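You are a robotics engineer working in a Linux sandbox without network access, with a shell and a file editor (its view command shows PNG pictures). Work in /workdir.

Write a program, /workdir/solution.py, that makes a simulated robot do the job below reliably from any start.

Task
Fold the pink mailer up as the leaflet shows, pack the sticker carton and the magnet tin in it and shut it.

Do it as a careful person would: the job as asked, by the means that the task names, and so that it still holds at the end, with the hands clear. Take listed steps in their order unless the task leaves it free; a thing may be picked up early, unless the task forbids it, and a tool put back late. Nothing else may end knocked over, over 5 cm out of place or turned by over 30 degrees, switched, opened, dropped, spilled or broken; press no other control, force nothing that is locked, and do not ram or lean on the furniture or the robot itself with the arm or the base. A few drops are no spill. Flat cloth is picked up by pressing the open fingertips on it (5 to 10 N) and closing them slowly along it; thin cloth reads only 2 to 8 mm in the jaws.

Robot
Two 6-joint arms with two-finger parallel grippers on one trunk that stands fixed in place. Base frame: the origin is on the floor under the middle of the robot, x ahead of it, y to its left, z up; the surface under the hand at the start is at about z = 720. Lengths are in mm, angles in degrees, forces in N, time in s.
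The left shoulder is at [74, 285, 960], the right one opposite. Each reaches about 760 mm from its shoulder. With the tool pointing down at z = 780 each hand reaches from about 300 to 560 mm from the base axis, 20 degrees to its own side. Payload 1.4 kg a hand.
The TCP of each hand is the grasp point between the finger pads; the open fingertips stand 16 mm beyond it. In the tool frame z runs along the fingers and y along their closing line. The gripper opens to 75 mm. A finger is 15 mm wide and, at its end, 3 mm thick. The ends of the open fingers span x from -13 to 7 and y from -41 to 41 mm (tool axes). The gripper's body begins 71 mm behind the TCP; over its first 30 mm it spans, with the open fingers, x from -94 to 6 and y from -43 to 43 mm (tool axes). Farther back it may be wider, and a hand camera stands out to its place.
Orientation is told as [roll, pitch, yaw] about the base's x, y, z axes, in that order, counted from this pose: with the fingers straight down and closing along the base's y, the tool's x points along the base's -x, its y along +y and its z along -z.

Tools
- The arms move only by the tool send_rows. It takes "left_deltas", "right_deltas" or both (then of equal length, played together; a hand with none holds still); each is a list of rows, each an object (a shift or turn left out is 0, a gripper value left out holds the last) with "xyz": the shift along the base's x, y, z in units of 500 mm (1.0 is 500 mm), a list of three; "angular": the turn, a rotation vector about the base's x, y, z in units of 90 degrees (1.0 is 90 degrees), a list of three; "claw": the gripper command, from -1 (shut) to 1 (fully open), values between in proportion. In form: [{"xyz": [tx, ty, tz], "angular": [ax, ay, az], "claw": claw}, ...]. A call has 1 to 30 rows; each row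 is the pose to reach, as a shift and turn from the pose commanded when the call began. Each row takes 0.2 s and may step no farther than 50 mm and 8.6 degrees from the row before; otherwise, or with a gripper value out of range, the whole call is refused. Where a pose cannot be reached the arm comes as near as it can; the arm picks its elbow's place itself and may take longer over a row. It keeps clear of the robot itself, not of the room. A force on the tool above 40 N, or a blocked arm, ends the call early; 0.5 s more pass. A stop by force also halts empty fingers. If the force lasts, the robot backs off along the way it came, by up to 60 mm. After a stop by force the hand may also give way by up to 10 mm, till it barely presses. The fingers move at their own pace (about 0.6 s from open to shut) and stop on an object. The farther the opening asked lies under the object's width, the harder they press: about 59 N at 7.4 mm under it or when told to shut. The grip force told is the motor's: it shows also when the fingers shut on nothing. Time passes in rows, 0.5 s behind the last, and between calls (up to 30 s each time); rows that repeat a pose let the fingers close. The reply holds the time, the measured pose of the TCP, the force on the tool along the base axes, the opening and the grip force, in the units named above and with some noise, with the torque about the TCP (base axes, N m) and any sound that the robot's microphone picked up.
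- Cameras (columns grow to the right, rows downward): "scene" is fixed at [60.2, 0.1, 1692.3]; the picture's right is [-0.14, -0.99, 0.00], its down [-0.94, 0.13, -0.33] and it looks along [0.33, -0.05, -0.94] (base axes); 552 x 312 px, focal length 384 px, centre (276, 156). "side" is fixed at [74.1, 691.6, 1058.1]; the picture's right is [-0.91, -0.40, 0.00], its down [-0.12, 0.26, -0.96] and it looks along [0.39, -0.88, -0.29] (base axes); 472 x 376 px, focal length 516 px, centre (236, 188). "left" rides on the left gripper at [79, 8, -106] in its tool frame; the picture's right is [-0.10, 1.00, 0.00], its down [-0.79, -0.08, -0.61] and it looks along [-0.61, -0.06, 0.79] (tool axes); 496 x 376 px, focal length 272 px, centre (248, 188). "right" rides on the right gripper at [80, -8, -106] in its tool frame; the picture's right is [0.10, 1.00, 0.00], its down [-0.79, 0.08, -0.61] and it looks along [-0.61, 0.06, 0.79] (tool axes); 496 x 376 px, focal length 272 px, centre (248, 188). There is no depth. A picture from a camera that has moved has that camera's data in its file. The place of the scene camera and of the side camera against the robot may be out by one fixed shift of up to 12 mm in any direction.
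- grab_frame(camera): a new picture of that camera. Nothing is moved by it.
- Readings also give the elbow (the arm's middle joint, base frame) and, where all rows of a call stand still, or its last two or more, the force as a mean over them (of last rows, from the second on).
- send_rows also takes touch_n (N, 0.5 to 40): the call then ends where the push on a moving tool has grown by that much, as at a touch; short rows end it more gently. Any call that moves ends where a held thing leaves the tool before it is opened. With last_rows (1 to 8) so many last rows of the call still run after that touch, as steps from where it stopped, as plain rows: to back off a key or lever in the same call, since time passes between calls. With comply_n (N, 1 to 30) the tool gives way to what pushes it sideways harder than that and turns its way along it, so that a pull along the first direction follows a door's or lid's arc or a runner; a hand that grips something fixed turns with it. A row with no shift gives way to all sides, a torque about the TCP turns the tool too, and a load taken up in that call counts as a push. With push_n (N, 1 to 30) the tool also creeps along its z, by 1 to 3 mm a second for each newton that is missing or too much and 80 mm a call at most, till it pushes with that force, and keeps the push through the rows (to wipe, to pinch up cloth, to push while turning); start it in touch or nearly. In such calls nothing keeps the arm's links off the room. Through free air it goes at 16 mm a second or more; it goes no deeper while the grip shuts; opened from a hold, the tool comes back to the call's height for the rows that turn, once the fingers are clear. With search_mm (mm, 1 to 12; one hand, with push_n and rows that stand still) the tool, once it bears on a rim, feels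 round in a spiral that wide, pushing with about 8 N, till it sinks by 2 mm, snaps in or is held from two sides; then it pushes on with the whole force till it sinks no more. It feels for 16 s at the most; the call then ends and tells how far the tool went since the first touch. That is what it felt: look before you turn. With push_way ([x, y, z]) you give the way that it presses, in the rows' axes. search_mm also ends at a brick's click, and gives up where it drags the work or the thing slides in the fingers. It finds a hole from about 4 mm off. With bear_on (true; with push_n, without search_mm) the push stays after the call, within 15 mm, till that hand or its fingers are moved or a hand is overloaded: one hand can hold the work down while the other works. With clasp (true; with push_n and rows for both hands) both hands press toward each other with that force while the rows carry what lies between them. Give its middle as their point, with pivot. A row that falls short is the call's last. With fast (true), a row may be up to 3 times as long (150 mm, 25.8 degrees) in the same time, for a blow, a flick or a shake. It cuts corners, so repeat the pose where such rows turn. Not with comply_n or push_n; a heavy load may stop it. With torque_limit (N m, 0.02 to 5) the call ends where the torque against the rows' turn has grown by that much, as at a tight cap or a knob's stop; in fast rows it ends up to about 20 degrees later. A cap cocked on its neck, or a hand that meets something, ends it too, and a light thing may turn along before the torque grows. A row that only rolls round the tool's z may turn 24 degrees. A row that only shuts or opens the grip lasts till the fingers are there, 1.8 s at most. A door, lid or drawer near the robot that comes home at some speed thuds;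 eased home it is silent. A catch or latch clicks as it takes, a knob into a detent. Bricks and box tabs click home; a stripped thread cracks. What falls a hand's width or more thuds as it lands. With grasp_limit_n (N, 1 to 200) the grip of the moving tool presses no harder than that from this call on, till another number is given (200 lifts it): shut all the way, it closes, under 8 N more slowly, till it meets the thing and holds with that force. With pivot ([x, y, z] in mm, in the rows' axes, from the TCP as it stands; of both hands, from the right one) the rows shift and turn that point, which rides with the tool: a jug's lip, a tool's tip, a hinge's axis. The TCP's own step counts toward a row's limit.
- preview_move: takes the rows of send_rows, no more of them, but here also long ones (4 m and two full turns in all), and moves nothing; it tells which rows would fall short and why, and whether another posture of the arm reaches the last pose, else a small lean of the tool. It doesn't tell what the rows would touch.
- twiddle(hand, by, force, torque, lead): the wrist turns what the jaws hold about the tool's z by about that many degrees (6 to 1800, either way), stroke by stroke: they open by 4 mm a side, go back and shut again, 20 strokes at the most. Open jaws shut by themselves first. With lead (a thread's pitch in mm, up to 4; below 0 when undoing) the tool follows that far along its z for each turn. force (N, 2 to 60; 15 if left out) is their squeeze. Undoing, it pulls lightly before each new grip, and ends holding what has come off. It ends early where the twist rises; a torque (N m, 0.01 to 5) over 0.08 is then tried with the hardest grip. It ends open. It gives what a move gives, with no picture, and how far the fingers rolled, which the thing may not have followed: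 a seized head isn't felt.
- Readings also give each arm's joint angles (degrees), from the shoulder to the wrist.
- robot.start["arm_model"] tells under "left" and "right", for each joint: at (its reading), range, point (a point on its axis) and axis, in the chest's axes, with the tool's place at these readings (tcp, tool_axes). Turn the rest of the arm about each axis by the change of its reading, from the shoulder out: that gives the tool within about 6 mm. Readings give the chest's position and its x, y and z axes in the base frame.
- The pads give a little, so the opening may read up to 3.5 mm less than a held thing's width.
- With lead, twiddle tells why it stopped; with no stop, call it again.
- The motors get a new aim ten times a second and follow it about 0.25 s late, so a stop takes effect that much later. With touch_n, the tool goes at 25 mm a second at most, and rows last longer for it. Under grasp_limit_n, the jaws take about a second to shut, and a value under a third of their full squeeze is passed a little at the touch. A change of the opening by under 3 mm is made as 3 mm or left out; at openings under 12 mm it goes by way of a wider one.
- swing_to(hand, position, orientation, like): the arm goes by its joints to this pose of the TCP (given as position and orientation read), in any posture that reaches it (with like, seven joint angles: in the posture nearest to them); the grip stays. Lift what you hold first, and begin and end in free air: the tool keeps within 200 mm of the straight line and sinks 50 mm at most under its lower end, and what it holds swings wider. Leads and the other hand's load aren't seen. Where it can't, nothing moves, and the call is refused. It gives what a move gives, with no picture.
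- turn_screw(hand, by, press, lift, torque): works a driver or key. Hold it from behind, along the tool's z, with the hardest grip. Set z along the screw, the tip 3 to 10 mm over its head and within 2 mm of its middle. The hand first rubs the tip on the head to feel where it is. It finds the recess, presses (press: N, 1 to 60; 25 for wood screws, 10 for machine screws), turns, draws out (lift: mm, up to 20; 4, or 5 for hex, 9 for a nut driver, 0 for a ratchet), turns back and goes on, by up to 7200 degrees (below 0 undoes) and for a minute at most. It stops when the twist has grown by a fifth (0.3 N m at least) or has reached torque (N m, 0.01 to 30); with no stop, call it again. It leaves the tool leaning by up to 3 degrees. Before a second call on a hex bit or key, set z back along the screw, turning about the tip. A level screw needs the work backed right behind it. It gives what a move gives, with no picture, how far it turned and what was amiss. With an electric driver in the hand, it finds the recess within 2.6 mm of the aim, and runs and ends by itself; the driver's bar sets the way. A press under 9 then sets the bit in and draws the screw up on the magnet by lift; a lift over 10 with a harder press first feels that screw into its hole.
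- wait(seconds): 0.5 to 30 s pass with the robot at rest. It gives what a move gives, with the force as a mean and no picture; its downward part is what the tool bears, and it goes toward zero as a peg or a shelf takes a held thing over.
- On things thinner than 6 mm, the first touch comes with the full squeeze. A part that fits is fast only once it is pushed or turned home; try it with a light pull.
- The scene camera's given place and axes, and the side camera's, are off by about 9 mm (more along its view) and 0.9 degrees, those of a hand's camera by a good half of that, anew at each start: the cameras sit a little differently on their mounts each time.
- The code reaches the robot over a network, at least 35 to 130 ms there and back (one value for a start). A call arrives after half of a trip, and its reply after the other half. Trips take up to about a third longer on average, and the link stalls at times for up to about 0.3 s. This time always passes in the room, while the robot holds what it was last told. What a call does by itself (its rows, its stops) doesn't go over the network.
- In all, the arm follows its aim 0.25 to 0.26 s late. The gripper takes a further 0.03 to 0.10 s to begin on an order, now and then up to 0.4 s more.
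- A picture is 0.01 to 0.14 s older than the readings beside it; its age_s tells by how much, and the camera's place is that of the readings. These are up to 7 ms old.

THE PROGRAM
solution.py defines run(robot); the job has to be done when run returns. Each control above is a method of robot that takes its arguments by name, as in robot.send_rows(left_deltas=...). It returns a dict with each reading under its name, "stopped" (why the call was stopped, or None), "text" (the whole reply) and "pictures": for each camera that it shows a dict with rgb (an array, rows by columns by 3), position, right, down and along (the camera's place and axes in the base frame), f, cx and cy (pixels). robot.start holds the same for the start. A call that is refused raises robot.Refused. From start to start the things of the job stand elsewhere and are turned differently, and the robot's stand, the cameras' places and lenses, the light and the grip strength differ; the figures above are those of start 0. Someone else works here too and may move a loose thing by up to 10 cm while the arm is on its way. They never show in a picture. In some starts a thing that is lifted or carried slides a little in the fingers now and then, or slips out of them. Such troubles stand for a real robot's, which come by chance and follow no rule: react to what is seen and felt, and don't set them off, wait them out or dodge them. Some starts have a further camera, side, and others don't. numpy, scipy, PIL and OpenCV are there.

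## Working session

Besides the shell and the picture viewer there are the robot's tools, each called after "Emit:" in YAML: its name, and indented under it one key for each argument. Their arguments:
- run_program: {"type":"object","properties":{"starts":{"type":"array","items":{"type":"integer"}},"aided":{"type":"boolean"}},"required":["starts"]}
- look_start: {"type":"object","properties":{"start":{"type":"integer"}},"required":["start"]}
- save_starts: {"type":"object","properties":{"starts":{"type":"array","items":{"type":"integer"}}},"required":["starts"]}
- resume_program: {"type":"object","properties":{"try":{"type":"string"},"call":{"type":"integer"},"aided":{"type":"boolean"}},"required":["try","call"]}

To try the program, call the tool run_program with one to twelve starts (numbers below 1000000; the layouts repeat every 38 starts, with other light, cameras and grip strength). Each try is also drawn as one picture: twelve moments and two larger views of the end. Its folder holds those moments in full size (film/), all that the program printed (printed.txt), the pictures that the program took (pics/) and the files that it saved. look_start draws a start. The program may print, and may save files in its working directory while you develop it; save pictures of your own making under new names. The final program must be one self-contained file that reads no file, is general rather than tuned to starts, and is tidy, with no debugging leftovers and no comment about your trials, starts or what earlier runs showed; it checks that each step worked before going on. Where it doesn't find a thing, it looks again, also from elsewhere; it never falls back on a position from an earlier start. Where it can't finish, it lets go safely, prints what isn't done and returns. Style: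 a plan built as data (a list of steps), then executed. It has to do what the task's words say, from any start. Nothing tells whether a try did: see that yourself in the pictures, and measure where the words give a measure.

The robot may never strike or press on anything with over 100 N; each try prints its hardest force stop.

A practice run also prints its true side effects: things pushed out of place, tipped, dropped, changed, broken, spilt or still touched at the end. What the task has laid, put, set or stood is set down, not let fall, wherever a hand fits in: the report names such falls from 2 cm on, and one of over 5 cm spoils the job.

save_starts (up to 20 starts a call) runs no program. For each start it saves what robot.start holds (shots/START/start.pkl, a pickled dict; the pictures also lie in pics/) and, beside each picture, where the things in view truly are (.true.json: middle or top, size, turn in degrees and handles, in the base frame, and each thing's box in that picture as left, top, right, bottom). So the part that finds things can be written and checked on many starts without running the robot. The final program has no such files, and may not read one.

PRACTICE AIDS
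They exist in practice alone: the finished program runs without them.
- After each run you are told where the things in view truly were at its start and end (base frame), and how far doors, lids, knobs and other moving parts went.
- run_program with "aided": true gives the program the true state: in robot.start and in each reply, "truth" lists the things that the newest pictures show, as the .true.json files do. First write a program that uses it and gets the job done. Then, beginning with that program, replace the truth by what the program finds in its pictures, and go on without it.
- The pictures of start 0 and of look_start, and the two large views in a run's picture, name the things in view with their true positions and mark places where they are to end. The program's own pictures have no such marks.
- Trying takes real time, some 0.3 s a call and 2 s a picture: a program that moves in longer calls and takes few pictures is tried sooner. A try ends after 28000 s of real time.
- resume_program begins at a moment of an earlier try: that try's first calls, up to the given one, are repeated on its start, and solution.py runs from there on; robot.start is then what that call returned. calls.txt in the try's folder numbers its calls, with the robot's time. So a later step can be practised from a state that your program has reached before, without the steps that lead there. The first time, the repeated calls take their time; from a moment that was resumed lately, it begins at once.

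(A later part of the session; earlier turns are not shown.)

```bash
cd /workdir && cat src/20_vision.py src/40_calibrate.py
```

```text
# ---------------------------------------------------------------- pictures

MAP_SCALE, MAP_ORIGIN = 4.0, np.array([-240.0, -140.0])


def panel_map():
    """A picture of the flat blank that holds each panel's number, from 1."""
    numbers = np.zeros((int(440 * MAP_SCALE), int(480 * MAP_SCALE)), np.uint8)
    outlines = [(n, panel[3]) for n, panel in enumerate(PANELS.values(), 1)] + [(0, slot) for slot in SLOTS]
    for number, outline in outlines:
        cv2.fillPoly(numbers, [np.round((outline - MAP_ORIGIN) * MAP_SCALE).astype(np.int32)], number)
    return numbers


PANEL_MAP = panel_map()


def panel_at(xy):
    cells = np.round((xy - MAP_ORIGIN) * MAP_SCALE)
    cells = np.clip(np.nan_to_num(cells), 0, np.array(PANEL_MAP.shape[::-1]) - 1).astype(int)
    return PANEL_MAP[cells[..., 1], cells[..., 0]]


def rim_points(spacing=4.0):
    """Points on the panels' outlines: panel index, place, outward normal, and whether the card is cut there."""
    rows = []
    for index, outline in [(n, panel[3]) for n, panel in enumerate(PANELS.values())] + [(0, slot) for slot in SLOTS]:
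        corners = np.array(outline, float)
        for a, b in zip(corners, np.roll(corners, -1, 0)):
            count = int(round(np.linalg.norm(b - a) / spacing))
            for point in a + (b - a) * (np.arange(count)[:, None] + 0.5) / max(count, 1):
                for normal in (unit([a[1] - b[1], b[0] - a[0]]) * sign for sign in (1, -1)):
                    if panel_at(point - 0.8 * normal) == index + 1 != panel_at(point + 0.8 * normal):
                        rows.append((index, *point, 0, *normal, 0, panel_at(point + 0.8 * normal) == 0))
    rows = np.array(rows)
    return rows[:, 0].astype(int), rows[:, 1:4], rows[:, 4:7], rows[:, 7] > 0


RIM_PANEL, RIM_POINT, RIM_NORMAL, RIM_CUT = rim_points()


class Picture:
    """A picture with its camera, whose frame has x to the right, y down and z along the view."""

    def __init__(self, shot, level=None):
        self.rgb = np.asarray(shot["rgb"], np.float32)
        axes = np.column_stack([shot["right"], shot["down"], shot["along"]])
        self.camera = frame(Rotation.from_matrix(axes).as_matrix(), shot["position"])
        self.focal, self.centre = shot["f"], np.array([shot["cx"], shot["cy"]]) - 0.5
        self.pink = self.rgb @ np.float32([1, -2, 1])
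        self.soft = cv2.GaussianBlur(self.rgb, (0, 0), 1)
        self.pinkness = self.soft @ np.float32([1, -2, 1]) / (self.soft.sum(2) + 60)
        self.level = np.percentile(self.pinkness, 98.5) - 0.055 if level is None else level
        self.free = np.ones(self.pink.shape, np.float32)
        self.slack = (0.15, 0.7)

    @property
    def eye(self):
        return self.camera[:3, 3]

    def project(self, points, camera=None):
        local = apply(inverse(self.camera if camera is None else camera), points)
        return self.centre + self.focal * local[..., :2] / np.maximum(local[..., 2:], 1.0)

    def ray(self, pixel, camera=None):
        offset = (np.asarray(pixel, float) - self.centre) / self.focal
        rotation = (self.camera if camera is None else camera)[:3, :3]
        return np.concatenate([offset, np.ones_like(offset[..., :1])], -1) @ rotation.T

    def on_level(self, pixel, z):
        return to_level(self.eye, self.ray(pixel), z)

    def evidence(self):
        """1 where the mailer shows, -1 where the table or the room's floor does, 0 elsewhere."""
        pink = self.pinkness > self.level
        tinted = self.soft @ np.float32([1, 0, -1]) > 0.07 * self.soft.sum(2)
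        return self.free * (pink.astype(np.float32) - (tinted & ~pink))

    def covered(self, outlines):
        mask = np.zeros(self.pink.shape, np.uint8)
        for outline in outlines:
            cv2.fillPoly(mask, [np.clip(self.project(outline) * 8, -3e4, 3e4).astype(np.int32)], 1, shift=3)
        return mask


def to_level(eye, rays, z):
    return eye + rays * (z - eye[2]) / np.minimum(rays[..., 2:], -1e-3)


def sample(image, pixels):
    pixels = np.clip(pixels, -50, 5000).astype(np.float32)
    if pixels.ndim == 2:
        return sample(image, pixels[:, None])[:, 0]
    return cv2.remap(image, pixels[..., 0], pixels[..., 1], cv2.INTER_LINEAR, borderValue=0)


def from_above(picture, image, middle, cells, cell, z=TABLE_Z):
    """An image redrawn as a map of a level, with x along its rows and so many cells to each side of a middle."""
    x, y = np.meshgrid(*[middle[k] + np.arange(-cells, cells + 1) * cell for k in (0, 1)])
    return sample(image, picture.project(np.stack([x, y, np.full_like(x, z)], -1)))


def search_mailer(picture, mailer, reach, turns, cell=4.0):
    """The mailer at the place within a reach, and the turn, that fits a picture best."""
    half, spare = int(330 / cell), int(reach / cell)
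    middle = mailer.place[:3, 3]
    evidence = from_above(picture, picture.evidence(), middle, half + spare, cell, TABLE_Z + CARD / 2)
    best = (-np.inf, None)
    for yaw in yaw_of(mailer.place) + np.asarray(turns):
        shape = np.zeros((2 * half + 1,) * 2, np.float32)
        for outline in mailer.but(place=on_table(*middle[:2], yaw)).outlines():
            shadow = to_level(picture.eye, outline - picture.eye, TABLE_Z + CARD / 2) - middle
            cv2.fillPoly(shape, [np.clip(8 * (shadow[:, :2] / cell + half), -3e4, 3e4).astype(np.int32)], 1, shift=3)
        pattern = 1.5 * shape - 0.5 * cv2.dilate(shape, np.ones((9, 9)))
        _, score, _, corner = cv2.minMaxLoc(cv2.matchTemplate(evidence, pattern, cv2.TM_CCORR))
        if score > best[0]:
            best = (score, on_table(*(middle[:2] + (np.array(corner) - spare) * cell), yaw))
    return mailer.but(place=best[1])


def scan_creases(pictures, mailer, choices):
    """The mailer with the best of some choices of angles, by how it covers what is pink."""
    evidences = [picture.evidence() for picture in pictures]

    def score(angles):
        outlines = mailer.but(angles).outlines()
        return sum(cv2.sumElems(evidence * picture.covered(outlines))[0] for picture, evidence in zip(pictures, evidences))

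    return mailer.but(max(choices, key=score))


def find_steps(picture, pixels, normals, radius):
    """Along each normal, how far off the pink ends and how sharply (0 where it can't be seen)."""
    if not len(pixels):
        return np.zeros(0), np.zeros(0)
    steps = np.arange(-radius - 2.5, radius + 3, 0.5)
    lines = pixels[:, None] + steps[None, :, None] * normals[:, None]
    profile = sample(picture.pink, lines)
    along = normals[:, None, ::-1] * [1, -1]
    profile = (profile + sample(picture.pink, lines + along) + sample(picture.pink, lines - along)) / 3
    kernel = np.float32([[0.5, 1, 1, 0.7, 0, -0.7, -1, -1, -0.5]]) / 3.2
    drop = cv2.filter2D(profile, -1, kernel)
    drop[cv2.erode(sample(picture.free, lines), np.ones((1, 9))) < 0.99] = 0
    weighted = drop * (1 - 0.3 * (steps / (radius + 2.5)) ** 2)
    peak = np.argmax(weighted[:, 4:-4], 1) + 4
    a, b, c = (drop[np.arange(len(peak)), peak + k] for k in (-1, 0, 1))
    offset = steps[peak] + 0.25 * np.clip((a - c) / np.minimum(a - 2 * b + c, -1e-3), -2, 2)
    return offset, np.where((b >= a) & (b >= c) & (a > 0) & (c > 0), b, 0)


def nearest_card(frames, eye, rays):
    """How many ray lengths from an eye each ray first meets the mailer."""
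    nearest = np.full(len(rays), np.inf)
    for number, f in enumerate(frames, 1):
        origin, ways = apply(inverse(f), eye), rays @ f[:3, :3]
        lengths = (CARD * (origin[2] > 0) - origin[2]) / np.where(np.abs(ways[:, 2]) < 1e-9, 1e-9, ways[:, 2])
        hit = (lengths > 0) & (panel_at(origin[:2] + lengths[:, None] * ways[:, :2]) == number)
        nearest = np.where(hit, np.minimum(nearest, lengths), nearest)
    return nearest


def placed(frames, panels, points):
    return np.einsum("nij,nj->ni", frames[panels, :3, :3], points) + frames[panels, :3, 3]


def visible_rim(picture, camera, frames):
    """The rim points at which a picture should show the end of the pink: panel, point, pixel, outward normal."""
    eye = camera[:3, 3]
    upper = np.array([apply(inverse(f), eye)[2] > 0 for f in frames])[RIM_PANEL]
    points = RIM_POINT + np.outer(upper, CARD * UP)
    spots = placed(frames, RIM_PANEL, points)
    pixels = picture.project(spots, camera)

    def moved(step):
        return picture.project(placed(frames, RIM_PANEL, points + step), camera) - pixels

    normals = moved(np.cross(UP, RIM_NORMAL))[:, ::-1] * [1, -1]
    normals /= np.linalg.norm(normals, axis=1, keepdims=True) + 1e-9
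    breadth = (moved(-20 * RIM_NORMAL) * normals).sum(1)
    normals *= -np.sign(breadth)[:, None]
    cut_shows = RIM_CUT & ((moved(np.outer(1 - 2 * upper, CARD * UP)) * normals).sum(1) > 1.3)
    clear = np.isinf(nearest_card(frames, eye, picture.ray(pixels + 2.5 * normals, camera)))
    seen = nearest_card(frames, eye, spots - eye) > 1 - 4 / np.linalg.norm(spots - eye, axis=1)
    keep = seen & (clear | cut_shows) & (np.abs(breadth) > 3) & (sample(picture.free, pixels) > 0.99)
    keep &= (spots - eye) @ camera[:3, 2] > 30
    return RIM_PANEL[keep], points[keep], pixels[keep], normals[keep]


class Fit:
    """The mailer fitted to the pink's edges in some pictures, from a guess and how far that may be off."""

    def __init__(self, pictures, guess, slack=(8.0, 3.0), loose=None, radii=(8, 6, 4, 3, 2)):
        self.pictures, self.guess, self.loose = pictures, guess, loose or {}
        self.spread = np.concatenate([(slack[0], slack[0], slack[1]), list(self.loose.values())]
                                     + [np.repeat(picture.slack, 3) for picture in pictures])
        x = np.zeros(len(self.spread))
        for radius in radii:
            self.match(x, radius)
            result = least_squares(self.misfit, x, loss="cauchy", f_scale=max(0.7, radius / 4), max_nfev=5)
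            x = result.x
        self.mailer, self.cameras = self.state(x)
        self.doubt = dict(zip(["x", "y", "yaw", *self.loose],
                              2 * self.spread * np.sqrt(np.diag(np.linalg.pinv(result.jac.T @ result.jac)))))
        fitting = np.concatenate([mark[0] for mark in self.marks])[np.abs(result.fun[:-len(x)]) < 1.2]
        self.found = np.bincount(fitting, minlength=len(NAMES))

    def state(self, x):
        values = x * self.spread
        angles = {name: self.guess.angles[name] + value for name, value in zip(self.loose, values[3:])}
        twists = values[3 + len(self.loose):].reshape(-1, 6)
        return (self.guess.but(angles, self.guess.place @ twist([0, 0, values[2], *values[:2], 0])),
                [picture.camera @ twist(t) for picture, t in zip(self.pictures, twists)])

    def match(self, x, radius):
        mailer, cameras = self.state(x)
        frames = np.array(list(mailer.frames().values()))
        self.marks, self.expected = [], np.zeros(len(NAMES), int)
        for picture, camera in zip(self.pictures, cameras):
            panels, points, pixels, normals = visible_rim(picture, camera, frames)
            self.expected += np.bincount(panels, minlength=len(NAMES))
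            offset, strength = find_steps(picture, pixels, normals, radius)
            good = strength > max(6.0, 0.25 * np.percentile(np.append(strength, 0), 95))
            self.marks.append((panels[good], points[good], (pixels + offset[:, None] * normals)[good], normals[good]))

    def misfit(self, x):
        mailer, cameras = self.state(x)
        frames = np.array(list(mailer.frames().values()))
        errors = [((picture.project(placed(frames, panels, points), camera) - pixels) * normals).sum(1)
                  for picture, camera, (panels, points, pixels, normals) in zip(self.pictures, cameras, self.marks)]
        return np.concatenate(errors + [0.5 * x])

    def share(self, names=NAMES):
        """How much of the edges that should show of some panels was found."""
        indices = [NAMES.index(name) for name in names]
        return self.found[indices].sum() / (self.expected[indices].sum() + 3)


# A finger's sections, from its tip back: tool z, least and most tool x, thickness.
FINGER = np.array([(16, -5, 6.5, 2.5), (-4, -22, 6.5, 5), (-24, -38, 6.5, 12), (-40, -56, 6.5, 20), (-60, -92, 6.5, 28)])
GRIPPER_BODY = np.array([(x, y, z) for x in (-94, 7) for y in (-65, 65) for z in (-60, -72)], float)


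def finger_section(section, side, width):
    z, x0, x1, thick = section
    return [(x, side * (width / 2 + y), z) for x in (x0, x1) for y in (0, thick)]


def hide_gripper(picture, tool, width, margin):
    """Marks the part of a picture that a gripper covers as not free."""
    parts = [GRIPPER_BODY] + [np.array(finger_section(a, side, width) + finger_section(b, side, width))
                              for a, b in zip(FINGER, FINGER[1:]) for side in (-1, 1)]
    covered = np.zeros(picture.free.shape, np.uint8)
    for part in parts:
        corners = np.clip(picture.project(apply(tool, part)), -2000, 2000)
        cv2.fillConvexPoly(covered, cv2.convexHull(corners.astype(np.int32)), 1)
    picture.free[cv2.dilate(covered, np.ones((2 * margin + 1,) * 2)) > 0] = 0


def hide_balls(picture, balls):
    ring = np.column_stack([np.cos(np.arange(12) * np.pi / 6), np.sin(np.arange(12) * np.pi / 6)])
    outlines = []
    for ball in balls:
        if (ball[:3] - picture.eye) @ picture.camera[:3, 2] > 1.5 * ball[3]:
            across = np.linalg.svd((ball[:3] - picture.eye)[None])[2][1:]
            outlines.append(ball[:3] + (ball[3] + 3) * ring @ across)
    picture.free[picture.covered(outlines) > 0] = 0


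FINGERTIP_MARK = np.array([5.3, 39.7, 16.0])


def find_fingertips(picture, tool):
    """The pixels of the two open fingers' foremost points, or None."""
    grey = cv2.GaussianBlur(picture.rgb.max(2), (0, 0), 0.7)
    found = []
    for side in (-1, 1):
        u, v = np.round(picture.project(apply(tool, FINGERTIP_MARK * [1, side, 1]))).astype(int)
        patch = cv2.resize(grey[v - 35:v + 60, u - 45:u + 45], None, fx=4, fy=4, interpolation=cv2.INTER_LINEAR)
        dark, light = np.percentile(patch[-60:], 15), np.percentile(patch[:120], 30)
        _, labels, stats, _ = cv2.connectedComponentsWithStats((patch < (dark + light) / 2).astype(np.uint8))
        if light < 1.6 * dark or len(stats) < 2:
            return None
        rows, columns = np.nonzero(labels == 1 + np.argmax(stats[1:, cv2.CC_STAT_AREA]))
        top = rows < rows.min() + 8
        if rows.min() < 8 or np.ptp(columns[top]) > 45:
            return None
        found.append(np.array([u - 45 + columns[top].mean() / 4 - 0.375, v - 35 + rows.min() / 4 - 0.5]))
    return np.array(found)

# ---------------------------------------------------------------- calibration

BLANK_MIDDLE = np.array([0.0, 60.0, CARD])
PARKED = {"left": tool_at(np.array([290.0, 380.0, 930.0]), -UP, (-1, 0, 0)),
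          "right": tool_at(np.array([290.0, -380.0, 930.0]), -UP, (-1, 0, 0))}


def viewpoints(arm, target):
    """Poses of different lean and roll from which the hand's camera looks at a point."""
    heading = np.degrees(np.arctan2(target[1] - 300 * arm.side, target[0] - 60))
    poses = []
    for lean, sway, roll in ((10, 0, 0), (5, 20, 55), (25, 20, -10), (25, -20, 10), (5, -20, -55)):
        for extra in range(0, 40, 5):
            rotation = spin(2, heading) @ spin(1, -lean - extra) @ spin(0, sway) @ TOOL_DOWN @ spin(2, roll)
            camera = target - rotation @ unit([-0.33, 0, 0.94]) * (270 + extra)
            pose = frame(rotation, camera - rotation @ arm.mount[:3, 3])
            if arm.margin(pose) > 10 and pose[0, 3] > 240:
                poses.append(pose)
                break
    return poses


def fit_arms(rig, views, tips, place):
    """Fits joint offsets, camera mounts and the blank's place to outline and fingertip sightings."""
    mounts = {name: arm.mount for name, arm in rig.arms.items()}
    spread = np.array([0.35, 0.35, 0.4, 2.5, 2.5, 2.5, 0.35, 0.35, 0.35, 4, 4, 4, 4, 4, 2.5])
    marks = FINGERTIP_MARK * [[1, -1, 1], [1, 1, 1]]

    def adopt(x):
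        for k, (name, arm) in enumerate(rig.arms.items()):
            part = x[15 * k:15 * k + 15] * spread
            arm.offsets, arm.mount, arm.shift = part[:6], mounts[name] @ twist(part[6:12]), np.zeros(3)
            usual = shifted(PARKED[name], (30, -180 * arm.side, 0))
            arm.shift = part[12:] - (arm.as_true(usual) - usual)[:3, 3]
        return place @ twist([0, 0, x[30], x[31], x[32], 0])

    def misfit(x):
        blank = adopt(x)
        errors = [x[:30]]
        for name, reading, picture, points, pixels in views:
            camera = rig.arms[name].as_true(reading) @ rig.arms[name].mount
            errors.append((picture.project(apply(blank, points), camera) - pixels).ravel() / 1.5)
        for name, (picture, pixels) in tips.items():
            errors.append((picture.project(marks, rig.arms[name].mount) - pixels).ravel() / 0.5)
        return np.concatenate(errors)

    result = least_squares(misfit, least_squares(misfit, np.zeros(33)).x, loss="soft_l1")
    return adopt(result.x), float(np.sqrt(np.mean(result.fun ** 2)))


def sight_blank(picture, guess):
    """The camera's place from which the flat blank looks as in a picture, or None; it may be some degrees off."""
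    picture.slack = (4.0, 20.0)
    rough = search_mailer(picture, guess, 70, np.arange(-9, 10, 3))
    fits = []
    for start, radii in ((rough, (16, 12, 8, 5, 3, 2)), (rough, (28, 20, 12, 8, 5, 3, 2)), (guess, (28, 20, 12, 8, 5, 3, 2))):
        fits.append(Fit([picture], start, (8.0, 3.0), radii=radii))
        if fits[-1].share() > 0.6:
            break
    fit = max(fits, key=Fit.share)
    return fit if fit.share() > 0.5 and fit.found.sum() > 75 else None


def pink_level(fit):
    """The pinkness halfway between the fitted blank and what lies round it."""
    picture = fit.pictures[0]
    picture.camera = fit.cameras[0]
    inside = picture.covered(fit.mailer.outlines())
    around = cv2.dilate(inside, np.ones((25, 25))) - inside
    return np.mean([np.median(picture.pinkness[mask * picture.free > 0]) for mask in (inside, around)])


def calibrate(rig, guess):
    """Looks at the flat blank from several sides with each hand, and so learns the arms and the cameras."""
    views, tips = [], {}
    for name, arm in rig.arms.items():
        sightings = []
        for pose in viewpoints(arm, apply(guess.place, BLANK_MIDDLE)):
            rig.travel(name, [pose], FULL_WIDTH)
            picture = rig.look(name)
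            hide_gripper(picture, arm.pose, arm.width, 18)
            sightings.append(find_fingertips(picture, arm.pose))
            fit = sight_blank(picture, guess)
            if fit is not None:
                points = fit.marks[0][1][np.linspace(0, len(fit.marks[0][1]) - 1, 12).astype(int)]
                views.append((name, arm.reading, picture, points,
                              picture.project(apply(fit.mailer.place, points), fit.cameras[0])))
                rig.levels[name] = pink_level(fit)
        sightings = [pixels for pixels in sightings if pixels is not None]
        if sum(view[0] == name for view in views) < 3 or not sightings:
            raise Trouble(f"the {name} camera does not make out the blank")
        tips[name] = (picture, np.median(sightings, 0))
        rig.travel(name, [PARKED[name]], FULL_WIDTH)
    place, misfit = fit_arms(rig, views, tips, guess.place)
    print("calibrated", len(views), round(misfit, 2))
    picture = rig.look("scene")
    picture.slack, told = (0.9, 10.0), picture.camera
    fit = Fit([picture], Mailer(place), (0.1, 0.03), radii=(12, 8, 5, 3, 2))
    rig.scene_fix = fit.cameras[0] @ inverse(told) @ rig.scene_fix
    rig.levels["scene"] = pink_level(fit)
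    print("scene", fit.share(), rig.levels)
    return Mailer(place)
```

```bash
cd /workdir && cat dev/harness.py dev/x.py dev/e29.py dev/e11.py dev/b.sh dev/build.sh dev/dry.py dev/off.py
```

```text
# ================================================================ DEV HARNESS
import pickle, os, time, traceback
np.set_printoptions(suppress=True, linewidth=200, precision=1)
class Spy:
    def __init__(s, robot, n=0):
        s._r=robot; s.start=robot.start; s.n=n; s.log=[]; s.Refused=robot.Refused; s.truth=None; s.last=robot.start; s.verbose=False
    def __getattr__(s,name):
        f=getattr(s._r,name)
        def call(**k):
            r=f(**k); s.n+=1
            if 'truth' in r: s.truth=r['truth']
            if 'time_s' in r: s.last=r
            s.log.append((s.n,name,k,r))
            if r.get('stopped'): print('   [%d] stopped: %s'%(s.n,r['stopped']))
            if 'time_s' in r:
                extra=[l for l in r['text'].split('\n') if not l.startswith(('time_s','left_','right_','chest','left joints','right joints','stopped','stops so far'))]
                if any(extra): print('   [%d]'%s.n,extra)
            return r
        return call
def truth_angles(spy):
    T={t['name'].replace('pink mailer','').strip():t for t in (spy.truth or [])}
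    sh=lambda n:''.join(w[0] for w in n.split())
    m=T.get('')
    return (f"box {m['centre']} yaw {m['yaw']} tilt {m['tilt']} " if m else '')+' '.join(f"{sh(n)}={t['now']:.0f}" for n,t in sorted(T.items()) if 'now' in t)
def _reg():
    import sys,types
    m=types.ModuleType('<run_path>'); m.__dict__.update(globals()); sys.modules['<run_path>']=m
def checkpoint(spy,state,tag):
    _reg()
    rig=state.rig if hasattr(state,'rig') else state['rig']
    r=rig.robot; rig.robot=None
    pickle.dump((spy.n,state),open(f'ck_{spy.n:04d}.pkl','wb')); rig.robot=r
    print(f'== checkpoint {spy.n} {tag} t={spy.last["time_s"]}')
def restore(robot,path):
    _reg()
    n,state=pickle.load(open('/workdir/runs/'+path,'rb')); spy=Spy(robot,n)
    state.rig.robot=spy; state.rig.__dict__.setdefault('clicks',0)
    return spy,state
def st(rig,box,h,tag=''):
    a=rig.arms[h]; I=inverse(box)
    print(f'[{rig.robot.n}]',tag,h,'tip',apply(I,a.tip),'aim',apply(I,apply(a.aim,TIP)),'F',I[:3,:3]@a.force,'w',a.width)
def snap(rig,tag='',cams=('scene',)):
    for c in cams: rig.robot.grab_frame(camera=c)
    print(f'[{rig.robot.n}]',tag,truth_angles(rig.robot))
def tr(spy):
    T={t['name'].replace('pink mailer','').strip():t for t in (spy.truth or [])}
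    sh=lambda n:''.join(w[0] for w in n.split())
    return {sh(n):t['now'] for n,t in T.items() if 'now' in t}
KLOG=[]
_take=Rig.take
_send=Rig.send
def _send2(self,rows,options):
    r=_send(self,rows,options); rep=self.robot.last
    for h,a in self.arms.items(): KLOG.append((h,a.command.copy(),a.reading.copy(),np.array(rep[h+'_ft_force']),np.array(rep[h+'_torque']),np.array(rep[h+'_joint angles']),h in rows))
    job=getattr(self.robot,'__dict__',{}).get('trace')
    if job:
        I=inverse(job.mailer.place); f=lambda v:'('+','.join('%.0f'%x for x in v)+')'; g=lambda v:'(%.0f,%.0f,%.1f)'%tuple(v)
        print('  %d'%self.robot.n,*['%s%s w%.0f F%s'%(h[0],g(apply(I,self.arms[h].tip)),self.arms[h].width,f(I[:3,:3]@self.arms[h].push())) for h in rows],'|',changes(self.robot))
    return r
_SEEN={}
def changes(spy):
    T={t['name']:t for t in (spy.truth or [])}; now=dict(tr(spy)); out=[]
    m=T.get('pink mailer')
    if m: now.update(x=m['centre'][0],y=m['centre'][1],yaw=m['yaw'],tilt=m['tilt'])
        if abs(v-_SEEN.get(k,0))>=1.5: out.append('%s=%.0f'%(k,v)); _SEEN[k]=v
    return ' '.join(out)
Rig.send=_send2
def spring(a):
    qc=arm_joints(a.side,a.command); q=arm_joints(a.side,a.reading)
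    tip=apply(arm_links(a.side,q)[-1],TIP)
    J=np.array([apply(arm_links(a.side,q+.01*s)[-1],TIP)-tip for s in np.eye(6)])/np.radians(.01)
    tau=np.radians(qc-q)*JOINT_STIFFNESS; W=1/np.array([4,5,4,1,.7,.5])
    return np.linalg.lstsq(J*W[:,None],tau*W,rcond=None)[0]
def report(job,fit=None,tag=''):
    m=job.mailer; sh=lambda n:''.join(w[0] for w in n.split()) if ' ' in n else n
    print(f'[{job.rig.robot.n}]',tag,'seen',m.place[:2,3],round(yaw_of(m.place),1),' '.join(f'{sh(n)}={a:.0f}' for n,a in m.angles.items() if a),'' if fit is None else f'share {fit.share():.2f} n {fit.found.sum()}')
    print('     true',' '.join(w for w in truth_angles(job.rig.robot).split() if not w.endswith(('=0','=-0'))))
def overlay(fit,name):
    ims=[]
    for p,c,mk in zip(fit.pictures,fit.cameras,fit.marks):
        im=cv2.resize((p.rgb*(0.6+0.4*p.free[...,None]))[:,:,::-1].astype(np.uint8),None,fx=2,fy=2,interpolation=cv2.INTER_CUBIC)
        for o in fit.mailer.outlines(): cv2.polylines(im,[np.clip(2*p.project(o,c)+.5,-5e3,5e3).astype(np.int32)],True,(255,80,0),1)
        for px in mk[2]: cv2.circle(im,tuple((2*px+.5).astype(int).tolist()),1,(0,255,0),-1)
        u,v=np.clip(2*p.project(apply(fit.mailer.place,(0,20,40)),c),(300,300),np.array(im.shape[1::-1])-300).astype(int)
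        ims.append(im[v-300:v+300,u-300:u+300])
    cv2.imwrite(name+'.png',np.hstack(ims))
def nz(spy): return ' '.join(w for w in truth_angles(spy).split() if not w.endswith(('=0','=-0')))
def true_state(job):
    t=tr(job.rig.robot); M={'fw':'front','bw':'back','l':'lid','tf':'tuck'}
    for s in ('left','right'): M.update({s[0]+k:s+' '+v for k,v in dict(fe='front ear',be='back ear',ow='outer',wt='top',iw='inner',lw='wing').items()})
    job.mailer=job.mailer.but({M[k]:v for k,v in t.items() if k in M})
def pinch_turn(job,hand,goal):
    m=job.mailer; fw=m.angles['front']
    k=Key(np.array([45,-FLOOR_Y,0])+ray(-BACK,fw,38),(12,90-fw,90),40)
    hand.reach(k,50); hand.rig.move({hand.name:[(hand.arm.aim,0.5)]},hold=3)
    hand.rig.move({hand.name:[shifted(hand.pose(k,between(m.place,goal,s)),2*UP) for s in np.linspace(0,1,9)[1:]]},step=15,swing=6)
    job.mailer=m.but(place=goal); hand.rig.move({hand.name:[(hand.arm.aim,40)]},hold=2); hand.withdraw(60)
def look(job,tag,cams=('scene','left','right')):
    job.rig.robot.grab_frame(camera='scene'); true_state(job)
    spy=job.rig.robot; t=spy.__dict__.get('trace'); spy.trace=None
    for h in HANDS:
        if h in cams: job.watch(h)
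    for c in cams[::-1]: spy.grab_frame(camera=c); true_state(job)
    fit=job.track(cams); report(job,fit,tag); checkpoint(spy,job,tag); spy.trace=t; return fit
def quiet(spy,f,*a):
    t=spy.__dict__.get('trace'); spy.trace=None; f(*a); spy.trace=t
_settle=Rig.settle
def _qs(self,*a,**k):
    t=self.robot.__dict__.get('trace'); self.robot.trace=None; _settle(self,*a,**k); self.robot.trace=t
Rig.settle=_qs
_go=Job.go
def _qg(self,*a,**k):
    t=self.rig.robot.__dict__.get('trace'); self.rig.robot.trace=None; _go(self,*a,**k); self.rig.robot.trace=t
Job.go=_qg
def run(robot):
    spy,job=restore(robot,'053_start19/ck_0316.pkl'); rig=job.rig; snap(rig); true_state(job)
    L,R=Hand(job,'left'),Hand(job,'right')
    spy.trace=job
    quiet(spy,hold_floor,R); roll_side(job,L); job.go("left",PARKED["left"]); R.withdraw(80)
    look(job,'sides')
def lean_pose(arm,tip):
    best=None
    out=unit([tip[0]-60,tip[1]-300*arm.side,0])
    for o in range(0,36,5):
        T=tool_at(tip,-UP+np.tan(np.radians(o))*out+np.array([0,-.2*arm.side,0]),np.array([-1,.5*arm.side,0]))
        sc=min(arm.margin(T),18)-o*.05
        if best is None or sc>best[0]: best=(sc,T)
    return best[1]
def drag(job,goal):
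    rig=job.rig; box=job.mailer.place
    mid=between(box,goal,.5); pts={}
    for h,a in rig.arms.items():
        for d in range(190,60,-10):
            p=apply(inverse(mid),mid[:3,3]+(0,d*a.side,0))+(0,15,0)
            if all(panel_at(p[:2]+o)>0 for o in np.array([(0,0),(14,0),(-14,0),(0,14),(0,-14)])): break
        pts[h]=p
    P=lambda h,s: lean_pose(rig.arms[h],apply(between(box,goal,s),pts[h]))
    ends={h:(P(h,0),P(h,1)) for h in HANDS}
    Q=lambda h,s: shifted(between(*ends[h],s),apply(between(box,goal,s),pts[h])-apply(between(*ends[h],s),TIP))
    for h in HANDS: job.go(h,shifted(Q(h,0),(0,0,50)),0)
    rig.move({h:[shifted(Q(h,0),(0,0,14))] for h in HANDS})
    rig.move({h:[a.pressing(Q(h,0),(0,0,-6))] for h,a in rig.arms.items()},step=7)
    rig.move({h:[a.pressing(Q(h,s),(0,0,-6)) for s in np.linspace(0,1,7)[1:]] for h,a in rig.arms.items()},step=12)
    err={h:(apply(goal,pts[h])-a.tip)*[1,1,0] for h,a in rig.arms.items()}
    rig.move({h:[shifted(a.aim,err[h])] for h,a in rig.arms.items()},step=10)
    rig.move({h:[a.pose,shifted(a.pose,(0,0,50))] for h,a in rig.arms.items()})
    job.mailer=job.mailer.but(place=goal); print('drag',pts,yaw_of(goal))
    report(job,job.track(('scene',)))
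def start(robot):
    spy=Spy(robot); job=Job(spy); rig=job.rig
    for h in HANDS: job.go(h,PARKED[h])
    p=rig.look('scene'); g=Fit([p],search_mailer(p,Mailer(on_table(400,-50,0)),330,np.arange(0,360,5),6),radii=(5,3,2)).mailer
    job.mailer=calibrate(rig,g); report(job)
    checkpoint(spy,job,'cal'); return spy,job
def run(robot):
    spy,job=start(robot); rig=job.rig
    for k in range(5):
        e=-yaw_of(job.mailer.place)
        if abs(e)<3: break
        drag(job,on_table(420,-20,-e+np.clip(e*1.15,-50,50)))
    fit=job.track(); report(job,fit); overlay(fit,'o1'); box=job.mailer.place
    checkpoint(spy,job,'yaw0')
    r=rig.arms['right']; I=inverse(box); R=box[:3,:3]
    def F(a,z,t,w,X=-35):
        c=np.array([0,-np.cos(np.radians(t)),np.sin(np.radians(t))]); p=np.array([0,-np.sin(np.radians(t)),-np.cos(np.radians(t))])
        return box@tool_at(np.array([X,-56.5+a,z])+c*w/2,p,np.array([-1.,0,0]))
    def s(tag=''):
        T=I@r.pose; y=T[:3,1]*np.sign(T[1,1]); m=apply(T,TIP)
        print(tag,'A',(m+y*r.width/2)[1:],'B',(m-y*r.width/2)[1:],'w',r.width,'g',spy.last['right_grip_force'],'F',(I[:3,:3]@spring(r))[1:],'fw',tr(spy).get('fw'),truth_angles(spy)[:32])
    job.go('left',PARKED['left'])
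    job.go('right',F(11,50,-2,75),75); rig.move({'right':[F(11,12,-2,75)]}); rig.settle({'right':F(11,12,-2,75)}); spy.grab_frame(camera='scene')
    rig.move({'right':[F(11,-3,-2,75),r.pressing(F(11,0,-2,75),(0,0,-12))]},step=6); s('down')
    rig.move({'right':[(r.pressing(F(11,0,-2,70),(0,0,-12)),0)]},hold=4,grasp_limit_n=10); s('shut')
    w=r.width
    for t in (-2,4,8,12,16,24,32,40):
        rig.move({'right':[(r.pressing(F(9,0,t,w),(0,0,-22)),0)]},step=6,swing=4); s(t)
    spy.grab_frame(camera='side');spy.grab_frame(camera='scene')
    rig.move({'right':[(r.pressing(F(9,0,40,w),(0,0,-8)),75)]},hold=2); s('open')
    rig.move({'right':[(F(9,40,40,w),75)]},hold=2,grasp_limit_n=200); s('up')
#!/bin/bash
cd /workdir && dev/build.sh dev/$1.py && python3 dev/dry.py
#!/bin/bash
# build.sh [experiment file]: dev build ; no argument: final build
cd /workdir
if [ -n "$1" ]; then cat src/*.py dev/harness.py dev/x.py $1 > solution.py; else cat src/*.py > solution.py; fi
python3 -c "import ast;ast.parse(open('solution.py').read())"
"""kinematic dry run of solution.py (resumed experiments): catches crashes, reach and row limits"""
import sys,types,pickle,io,contextlib,os,traceback
os.makedirs('/tmp/dry',exist_ok=True); os.chdir('/tmp/dry')
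m=types.ModuleType('<run_path>'); sys.modules['<run_path>']=m; exec(compile(open('/workdir/solution.py').read(),'solution.py','exec'),m.__dict__); g=m.__dict__
import numpy as np; R=g['Rotation']
class Refused(Exception): pass
class Mock:
    Refused=Refused
    def __init__(s): s.start=pickle.load(open('/workdir/shots/19/start.pkl','rb')); s.job=None; s.t=0; s.low=99
    def reply(s):
        r={'time_s':s.t,'stopped':None,'text':''}
        for h in g['HANDS']:
            T=s.P[h]; r[h+'_position']=T[:3,3]; r[h+'_orientation']=R.from_matrix(T[:3,:3]@g['TOOL_DOWN'].T).as_euler('xyz',degrees=True)
            r[h+'_width']=s.W[h]; r[h+'_ft_force']=[0,0,0]; r[h+'_torque']=[0,0,0]; r[h+'_grip_force']=0; r[h+'_joint angles']=[0]*7
        return r
    def send_rows(s,**k):
        for h in g['HANDS']:
            T0=last=s.P[h]
            for row in k.get(h+'_deltas',[]):
                T=g['frame'](R.from_rotvec(np.array(row['angular'])*90,degrees=True).as_matrix()@T0[:3,:3],T0[:3,3]+500*np.array(row['xyz']))
                d,a=g['apart'](last,T)
                if d>50 or a>8.6: raise Refused(f'step {d:.0f} {a:.1f}')
                last=T; s.W[h]=(row['claw']+1)*37.5
            s.P[h]=last
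            a=s.job.arms[h]; B=a.balls(a.as_true(last),s.W[h])
            if g['beam_gap'](B)<0: print('!! beam',h,round(g['beam_gap'](B)),[f.name+':'+str(f.lineno) for f in traceback.extract_stack() if 'solution' in f.filename][1:4],file=sys.stderr)
        A=[a.balls(a.as_true(s.P[h]),s.W[h]) for h,a in s.job.arms.items()]
        if g['gap'](*A)<3: print('!! hands close %.0f'%g['gap'](*A),'call',s.job.rig.robot.n,file=sys.stderr)
        s.t+=.2*len(k.get('left_deltas') or k.get('right_deltas'))+.5
        return s.reply()
    def grab_frame(s,camera): return {'pictures':{camera:s.start['pictures'].get(camera,s.start['pictures']['scene'])}}
    def swing_to(s,**k): return s.reply()
    def wait(s,seconds): return s.reply()
mock=Mock(); _r=g['restore']
def restore(robot,path):
    spy,job=_r(robot,path); mock.job=job; mock.P={h:a.command.copy() for h,a in job.arms.items()}; mock.W={h:a.width for h,a in job.arms.items()}; return spy,job
g['restore']=restore
def track(self,cameras=("scene","left","right"),*a,**k):
    for h in g['HANDS']:
        if h in cameras: self.watch(h)
g['Job'].track=track; g['overlay']=lambda *a:None; g['checkpoint']=lambda *a:None
out=io.StringIO()
try:
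    with contextlib.redirect_stdout(out): g['run'](mock)
    print('dry ok t=%.0f'%mock.t,[l for l in out.getvalue().split('\n') if 'tight' in l])
except Exception: print(out.getvalue()[-300:]); print(traceback.format_exc()[-900:])
import glob,sys,types,pickle
src=''.join(open(f).read() for f in sorted(glob.glob('/workdir/src/*.py')))
m=types.ModuleType('<run_path>'); exec(src,m.__dict__); sys.modules['<run_path>']=m; globals().update({k:v for k,v in m.__dict__.items() if not k.startswith('__')})
np.set_printoptions(suppress=True,linewidth=200,precision=1)
def load(p): return pickle.load(open('/workdir/runs/'+p,'rb'))[1]
def hand_pts(w,start=20):
    P=[]
    for z in np.arange(16-start,-61,-6.):
        x0,x1,t=[np.interp(-z,-FINGER[:,0],FINGER[:,k]) for k in (1,2,3)]
        for x in np.linspace(x0,x1,max(2,int((x1-x0)/10))):
            for s in (-1,1): P+=[(x,s*(w/2+t),z,0),(x,s*w/2,z,0)]
    for z in (-62,-71):
        for x in np.linspace(-94,6,9): P+=[(x,s*y,z,0) for s in(-1,1) for y in (0,20,43)]
    return np.vstack([P,HAND_BALLS])
def fine_card(mailer,skip=()):
    g=np.array([(x,y,CARD/2) for x in np.arange(-216,217,5.) for y in np.arange(-114,280,5.)]); p=panel_at(g[:,:2]).astype(int)-1
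    g=np.vstack([g,RIM_POINT+CARD/2*UP]); p=np.concatenate([p,RIM_PANEL]); k=(p>=0)&~np.isin(p,[NAMES.index(n) for n in skip])
    return placed(np.array(list(mailer.frames().values())),p[k],g[k]),p[k]
from scipy.spatial import cKDTree
class Card:
    def __init__(s,mailer,skip=()): pts,s.p=fine_card(mailer,skip); s.t=cKDTree(pts)
    def gap(s,pose,w,start=20):
        h=hand_pts(w,start); P=apply(pose,h[:,:3]); d,i=s.t.query(P); d=d-h[:,3]-1.3; k=d.argmin(); tb=(P[:,2]-h[:,3]).min()-TABLE_Z
        return (d[k],NAMES[s.p[i[k]]]) if d[k]<tb else (tb,'table')
def box_tool(place,s,tip,lean,pitch,roll=0):
    t=np.tan(np.radians([lean,pitch])); r=np.radians(roll)
    return place@tool_at(np.array(tip)*(s,1,1),(-s*t[0],t[1],-1),np.array([s*np.sin(r),-np.cos(r),0]))
```

```bash
cd /workdir && ls runs/055_start19 runs/055_start19/film runs/055_start19/pics && cat runs/055_start19/printed.txt | cut -c1-220 && cat runs/053_start19/printed.txt | cut -c1-200 | head -70
```

```text
runs/055_start19:
calls.txt
ck_0373.pkl
film
film.png
pics
printed.txt
solution.py

runs/055_start19/film:
00_462s.png
01_462s.png
02_462s.png
03_488s.png
04_514s.png
05_514s.png
06_536s.png
07_536s.png
08_541s.png
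09_541s.png
10_541s.png
11_541s.png

runs/055_start19/pics:
369_right.json
369_right.png
370_scene.json
370_scene.png
420_scene.json
420_scene.png
423_right.json
423_right.png
424_left.json
424_left.png
425_scene.json
425_scene.png
426_scene.json
426_scene.png
427_left.json
427_left.png
428_right.json
428_right.png
[317]  box [422.0, 3.0, 721.0] yaw -96.0 tilt 0 fw=88 lbe=81 lfe=88 llw=-0 low=0 l=-33 rfe=90 riw=92 rlw=0 row=90 rwt=87 tf=13
  322 l(-226,0,13.3) w0 F(-0,0,-1) | riw=92 rfe=90 fw=88 row=90 rwt=87 bw=88 lfe=88 lbe=81 l=-33 x=422 y=3 yaw=-96
  324 l(-228,-2,-5.2) w0 F(-0,0,-3) | 
  325 l(-213,-2,-3.5) w0 F(7,0,2) | 
  326 l(-211,-2,15.3) w0 F(7,0,1) | liw=7 lwt=7 low=2
  327 l(-204,-2,30.7) w0 F(7,-0,0) | liw=16 lwt=16
  328 l(-192,-2,43.1) w0 F(6,-0,-1) | liw=32 lwt=20 low=-0
  329 l(-184,-2,49.1) w0 F(5,-0,-3) | liw=42
  330 l(-217,-0,56.1) w0 F(1,-0,1) | liw=17 lwt=4
  332 l(-235,0,12.1) w0 F(1,0,-0) | 
  334 l(-205,-2,-2.1) w0 F(0,0,1) | 
  335 l(-171,-2,54.1) w0 F(1,-0,1) | liw=29 lwt=13 low=21
  336 l(-138,-2,87.9) w0 F(1,0,1) | low=46 lbe=84
  337 l(-113,3,91.4) w30 F(1,-0,-0) | liw=31 low=64 lbe=87
  338 l(-93,1,77.3) w55 F(0,-1,-1) | liw=38 lwt=17 low=74
  339 l(-82,-0,65.1) w62 F(0,-1,-3) | lwt=19 liw=41 low=81 lbe=89
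  340 l(-77,-1,55.1) w60 F(0,-0,-3) | lwt=20 liw=44 low=89
  341 l(-76,-2,42.3) w54 F(-1,-0,-3) | lwt=26 low=90 liw=67 lfe=90
  342 l(-78,-2,38.8) w47 F(-1,0,-3) | liw=82
  343 l(-79,-2,32.1) w41 F(-1,-0,-2) | liw=102
  344 l(-81,-2,29.1) w33 F(-2,-0,-0) | liw=115 low=87
  345 l(-83,-1,30.0) w26 F(-1,-0,-0) | liw=125 lwt=23 low=88
  346 l(-76,-4,12.1) w32 F(-1,0,-2) | liw=130
  347 l(-79,-3,12.2) w32 F(-1,0,1) | 
  348 l(-88,-4,11.0) w8 F(-0,0,1) | low=90 liw=123 lwt=56
  349 l(-89,-4,9.2) w8 F(-0,1,-11) | liw=121 lwt=58
  350 l(-89,-4,8.7) w8 F(-0,0,-17) | 
  351 l(-89,-5,7.7) w8 F(-0,0,-21) | 
  352 l(-90,-6,7.0) w8 F(-0,0,-26) | liw=119 lwt=60
  353 l(-88,-4,10.6) w8 F(-0,-0,-1) | 
  354 l(-88,-3,10.3) w20 F(-0,-0,-1) | lwt=55
  355 l(-90,-20,71.8) w20 F(-0,-0,1) | liw=75 lwt=33 low=54 lbe=86
  357 l(-88,0,76.2) w0 F(0,0,-1) | liw=73 low=52
  361 l(-89,-3,56.3) w0 F(-0,-0,-17) | liw=86 lwt=36 low=50
  362 l(-90,-11,81.7) w0 F(-0,-0,2) | liw=74 lwt=33
  364 r(45,-40,72.6) w30 F(0,-0,1) | 
[373] sides seen [422.8   4.1] -95.6 front=87 back=88 lid=-32 tuck=13 lo=49 lt=35 li=73 lfe=94 lbe=86 lw=-0 ro=89 rt=96 ri=92 rfe=90 rbe=82 share 0.77 n 766
     true box [422.0, 3.0, 721.0] yaw -96.0 tilt 0 lbe=85 lfe=89 liw=73 low=50 lwt=33 l=-33 riw=92 row=90 rwt=87 tf=13
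== checkpoint 373 sides t=540.5
[304]  box [421.0, 6.0, 722.0] yaw -95.0 tilt 0 bw=88 lbe=91 lfe=88 liw=-0 llw=-0 low=0 lwt=0 rfe=90 riw=92 rlw=0 row=90 rwt=87
[316] free seen [420.6   4.5] -95.8 front=88 back=88 lid=-34 tuck=12 lt=-1 lfe=88 lbe=80 lw=0 ro=89 rt=122 ri=63 rfe=72 rbe=83 share 0.77 n 809
     true box [422.0, 3.0, 721.0] yaw -96.0 tilt 0 fw=88 lbe=81 lfe=88 l=-33 rfe=90 riw=92 row=90 rwt=87 tf=13
== checkpoint 316 free t=461.0
  322 l(-228,-0,12.4) w0 F(-0,-0,-0) | riw=92 rfe=90 fw=88 row=90 rwt=87 bw=88 lfe=88 lbe=81 l=-33 x=422 y=3 yaw=-96
  324 l(-229,-2,-4.8) w0 F(-0,-0,-3) | 
  325 l(-214,-2,-1.6) w0 F(5,0,1) | 
  326 l(-210,-2,22.6) w0 F(4,-0,2) | liw=7 lwt=8 low=5
  327 l(-187,-4,43.5) w0 F(-0,0,1) | liw=-0 lwt=-0 low=0
  328 l(-171,1,64.0) w0 F(-1,-0,0) | 
  329 l(-141,-2,82.9) w0 F(-0,0,1) | 
  330 l(-116,3,87.3) w30 F(0,-0,-0) | 
  331 l(-96,0,74.0) w56 F(0,-0,-1) | 
  332 l(-83,-1,60.3) w62 F(0,-0,-1) | 
  333 l(-78,-1,51.2) w60 F(1,0,-1) | 
  334 l(-76,-1,43.3) w53 F(-0,0,0) | 
  335 l(-75,-1,39.8) w47 F(-1,-0,1) | 
  336 l(-80,-0,34.8) w40 F(-1,-0,1) | 
  337 l(-83,-2,30.3) w33 F(-1,-0,2) | 
  338 l(-83,-1,32.6) w26 F(-0,0,0) | lbe=82
  339 l(-82,-7,8.1) w33 F(0,0,-0) | lbe=81
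  340 l(-86,-4,10.8) w33 F(-0,0,2) | 
  341 l(-88,-4,10.4) w7 F(-0,0,2) | lbe=89
  342 l(-92,-11,-0.7) w7 F(-0,0,-7) | lbe=85
  343 l(-90,-11,0.7) w7 F(-0,0,-1) | 
  344 l(-94,-12,0.7) w20 F(0,0,-1) | lbe=81
  345 l(-93,-24,61.4) w20 F(0,-1,3) | 
  347 l(-87,1,75.2) w0 F(-0,0,-1) | 
  349 l(-94,-11,44.2) w0 F(-0,-1,-13) | lfe=86 fw=91
  350 l(-93,-18,69.8) w0 F(-0,-0,2) | 
  351 r(46,-41,70.9) w30 F(0,-0,1) | 
[360] sides seen [421.5   5.5] -95.8 front=90 back=88 lid=-34 tuck=12 lo=-0 lt=1 li=-1 lfe=85 lbe=80 lw=1 ro=89 rt=129 ri=72 rfe=94 rbe=83 share 0.74 n 762
     true box [422.0, 3.0, 721.0] yaw -96.0 tilt 0 fw=91 lbe=81 lfe=86 l=-33 riw=92 row=90 rwt=87 tf=13
== checkpoint 360 sides t=521.3
```

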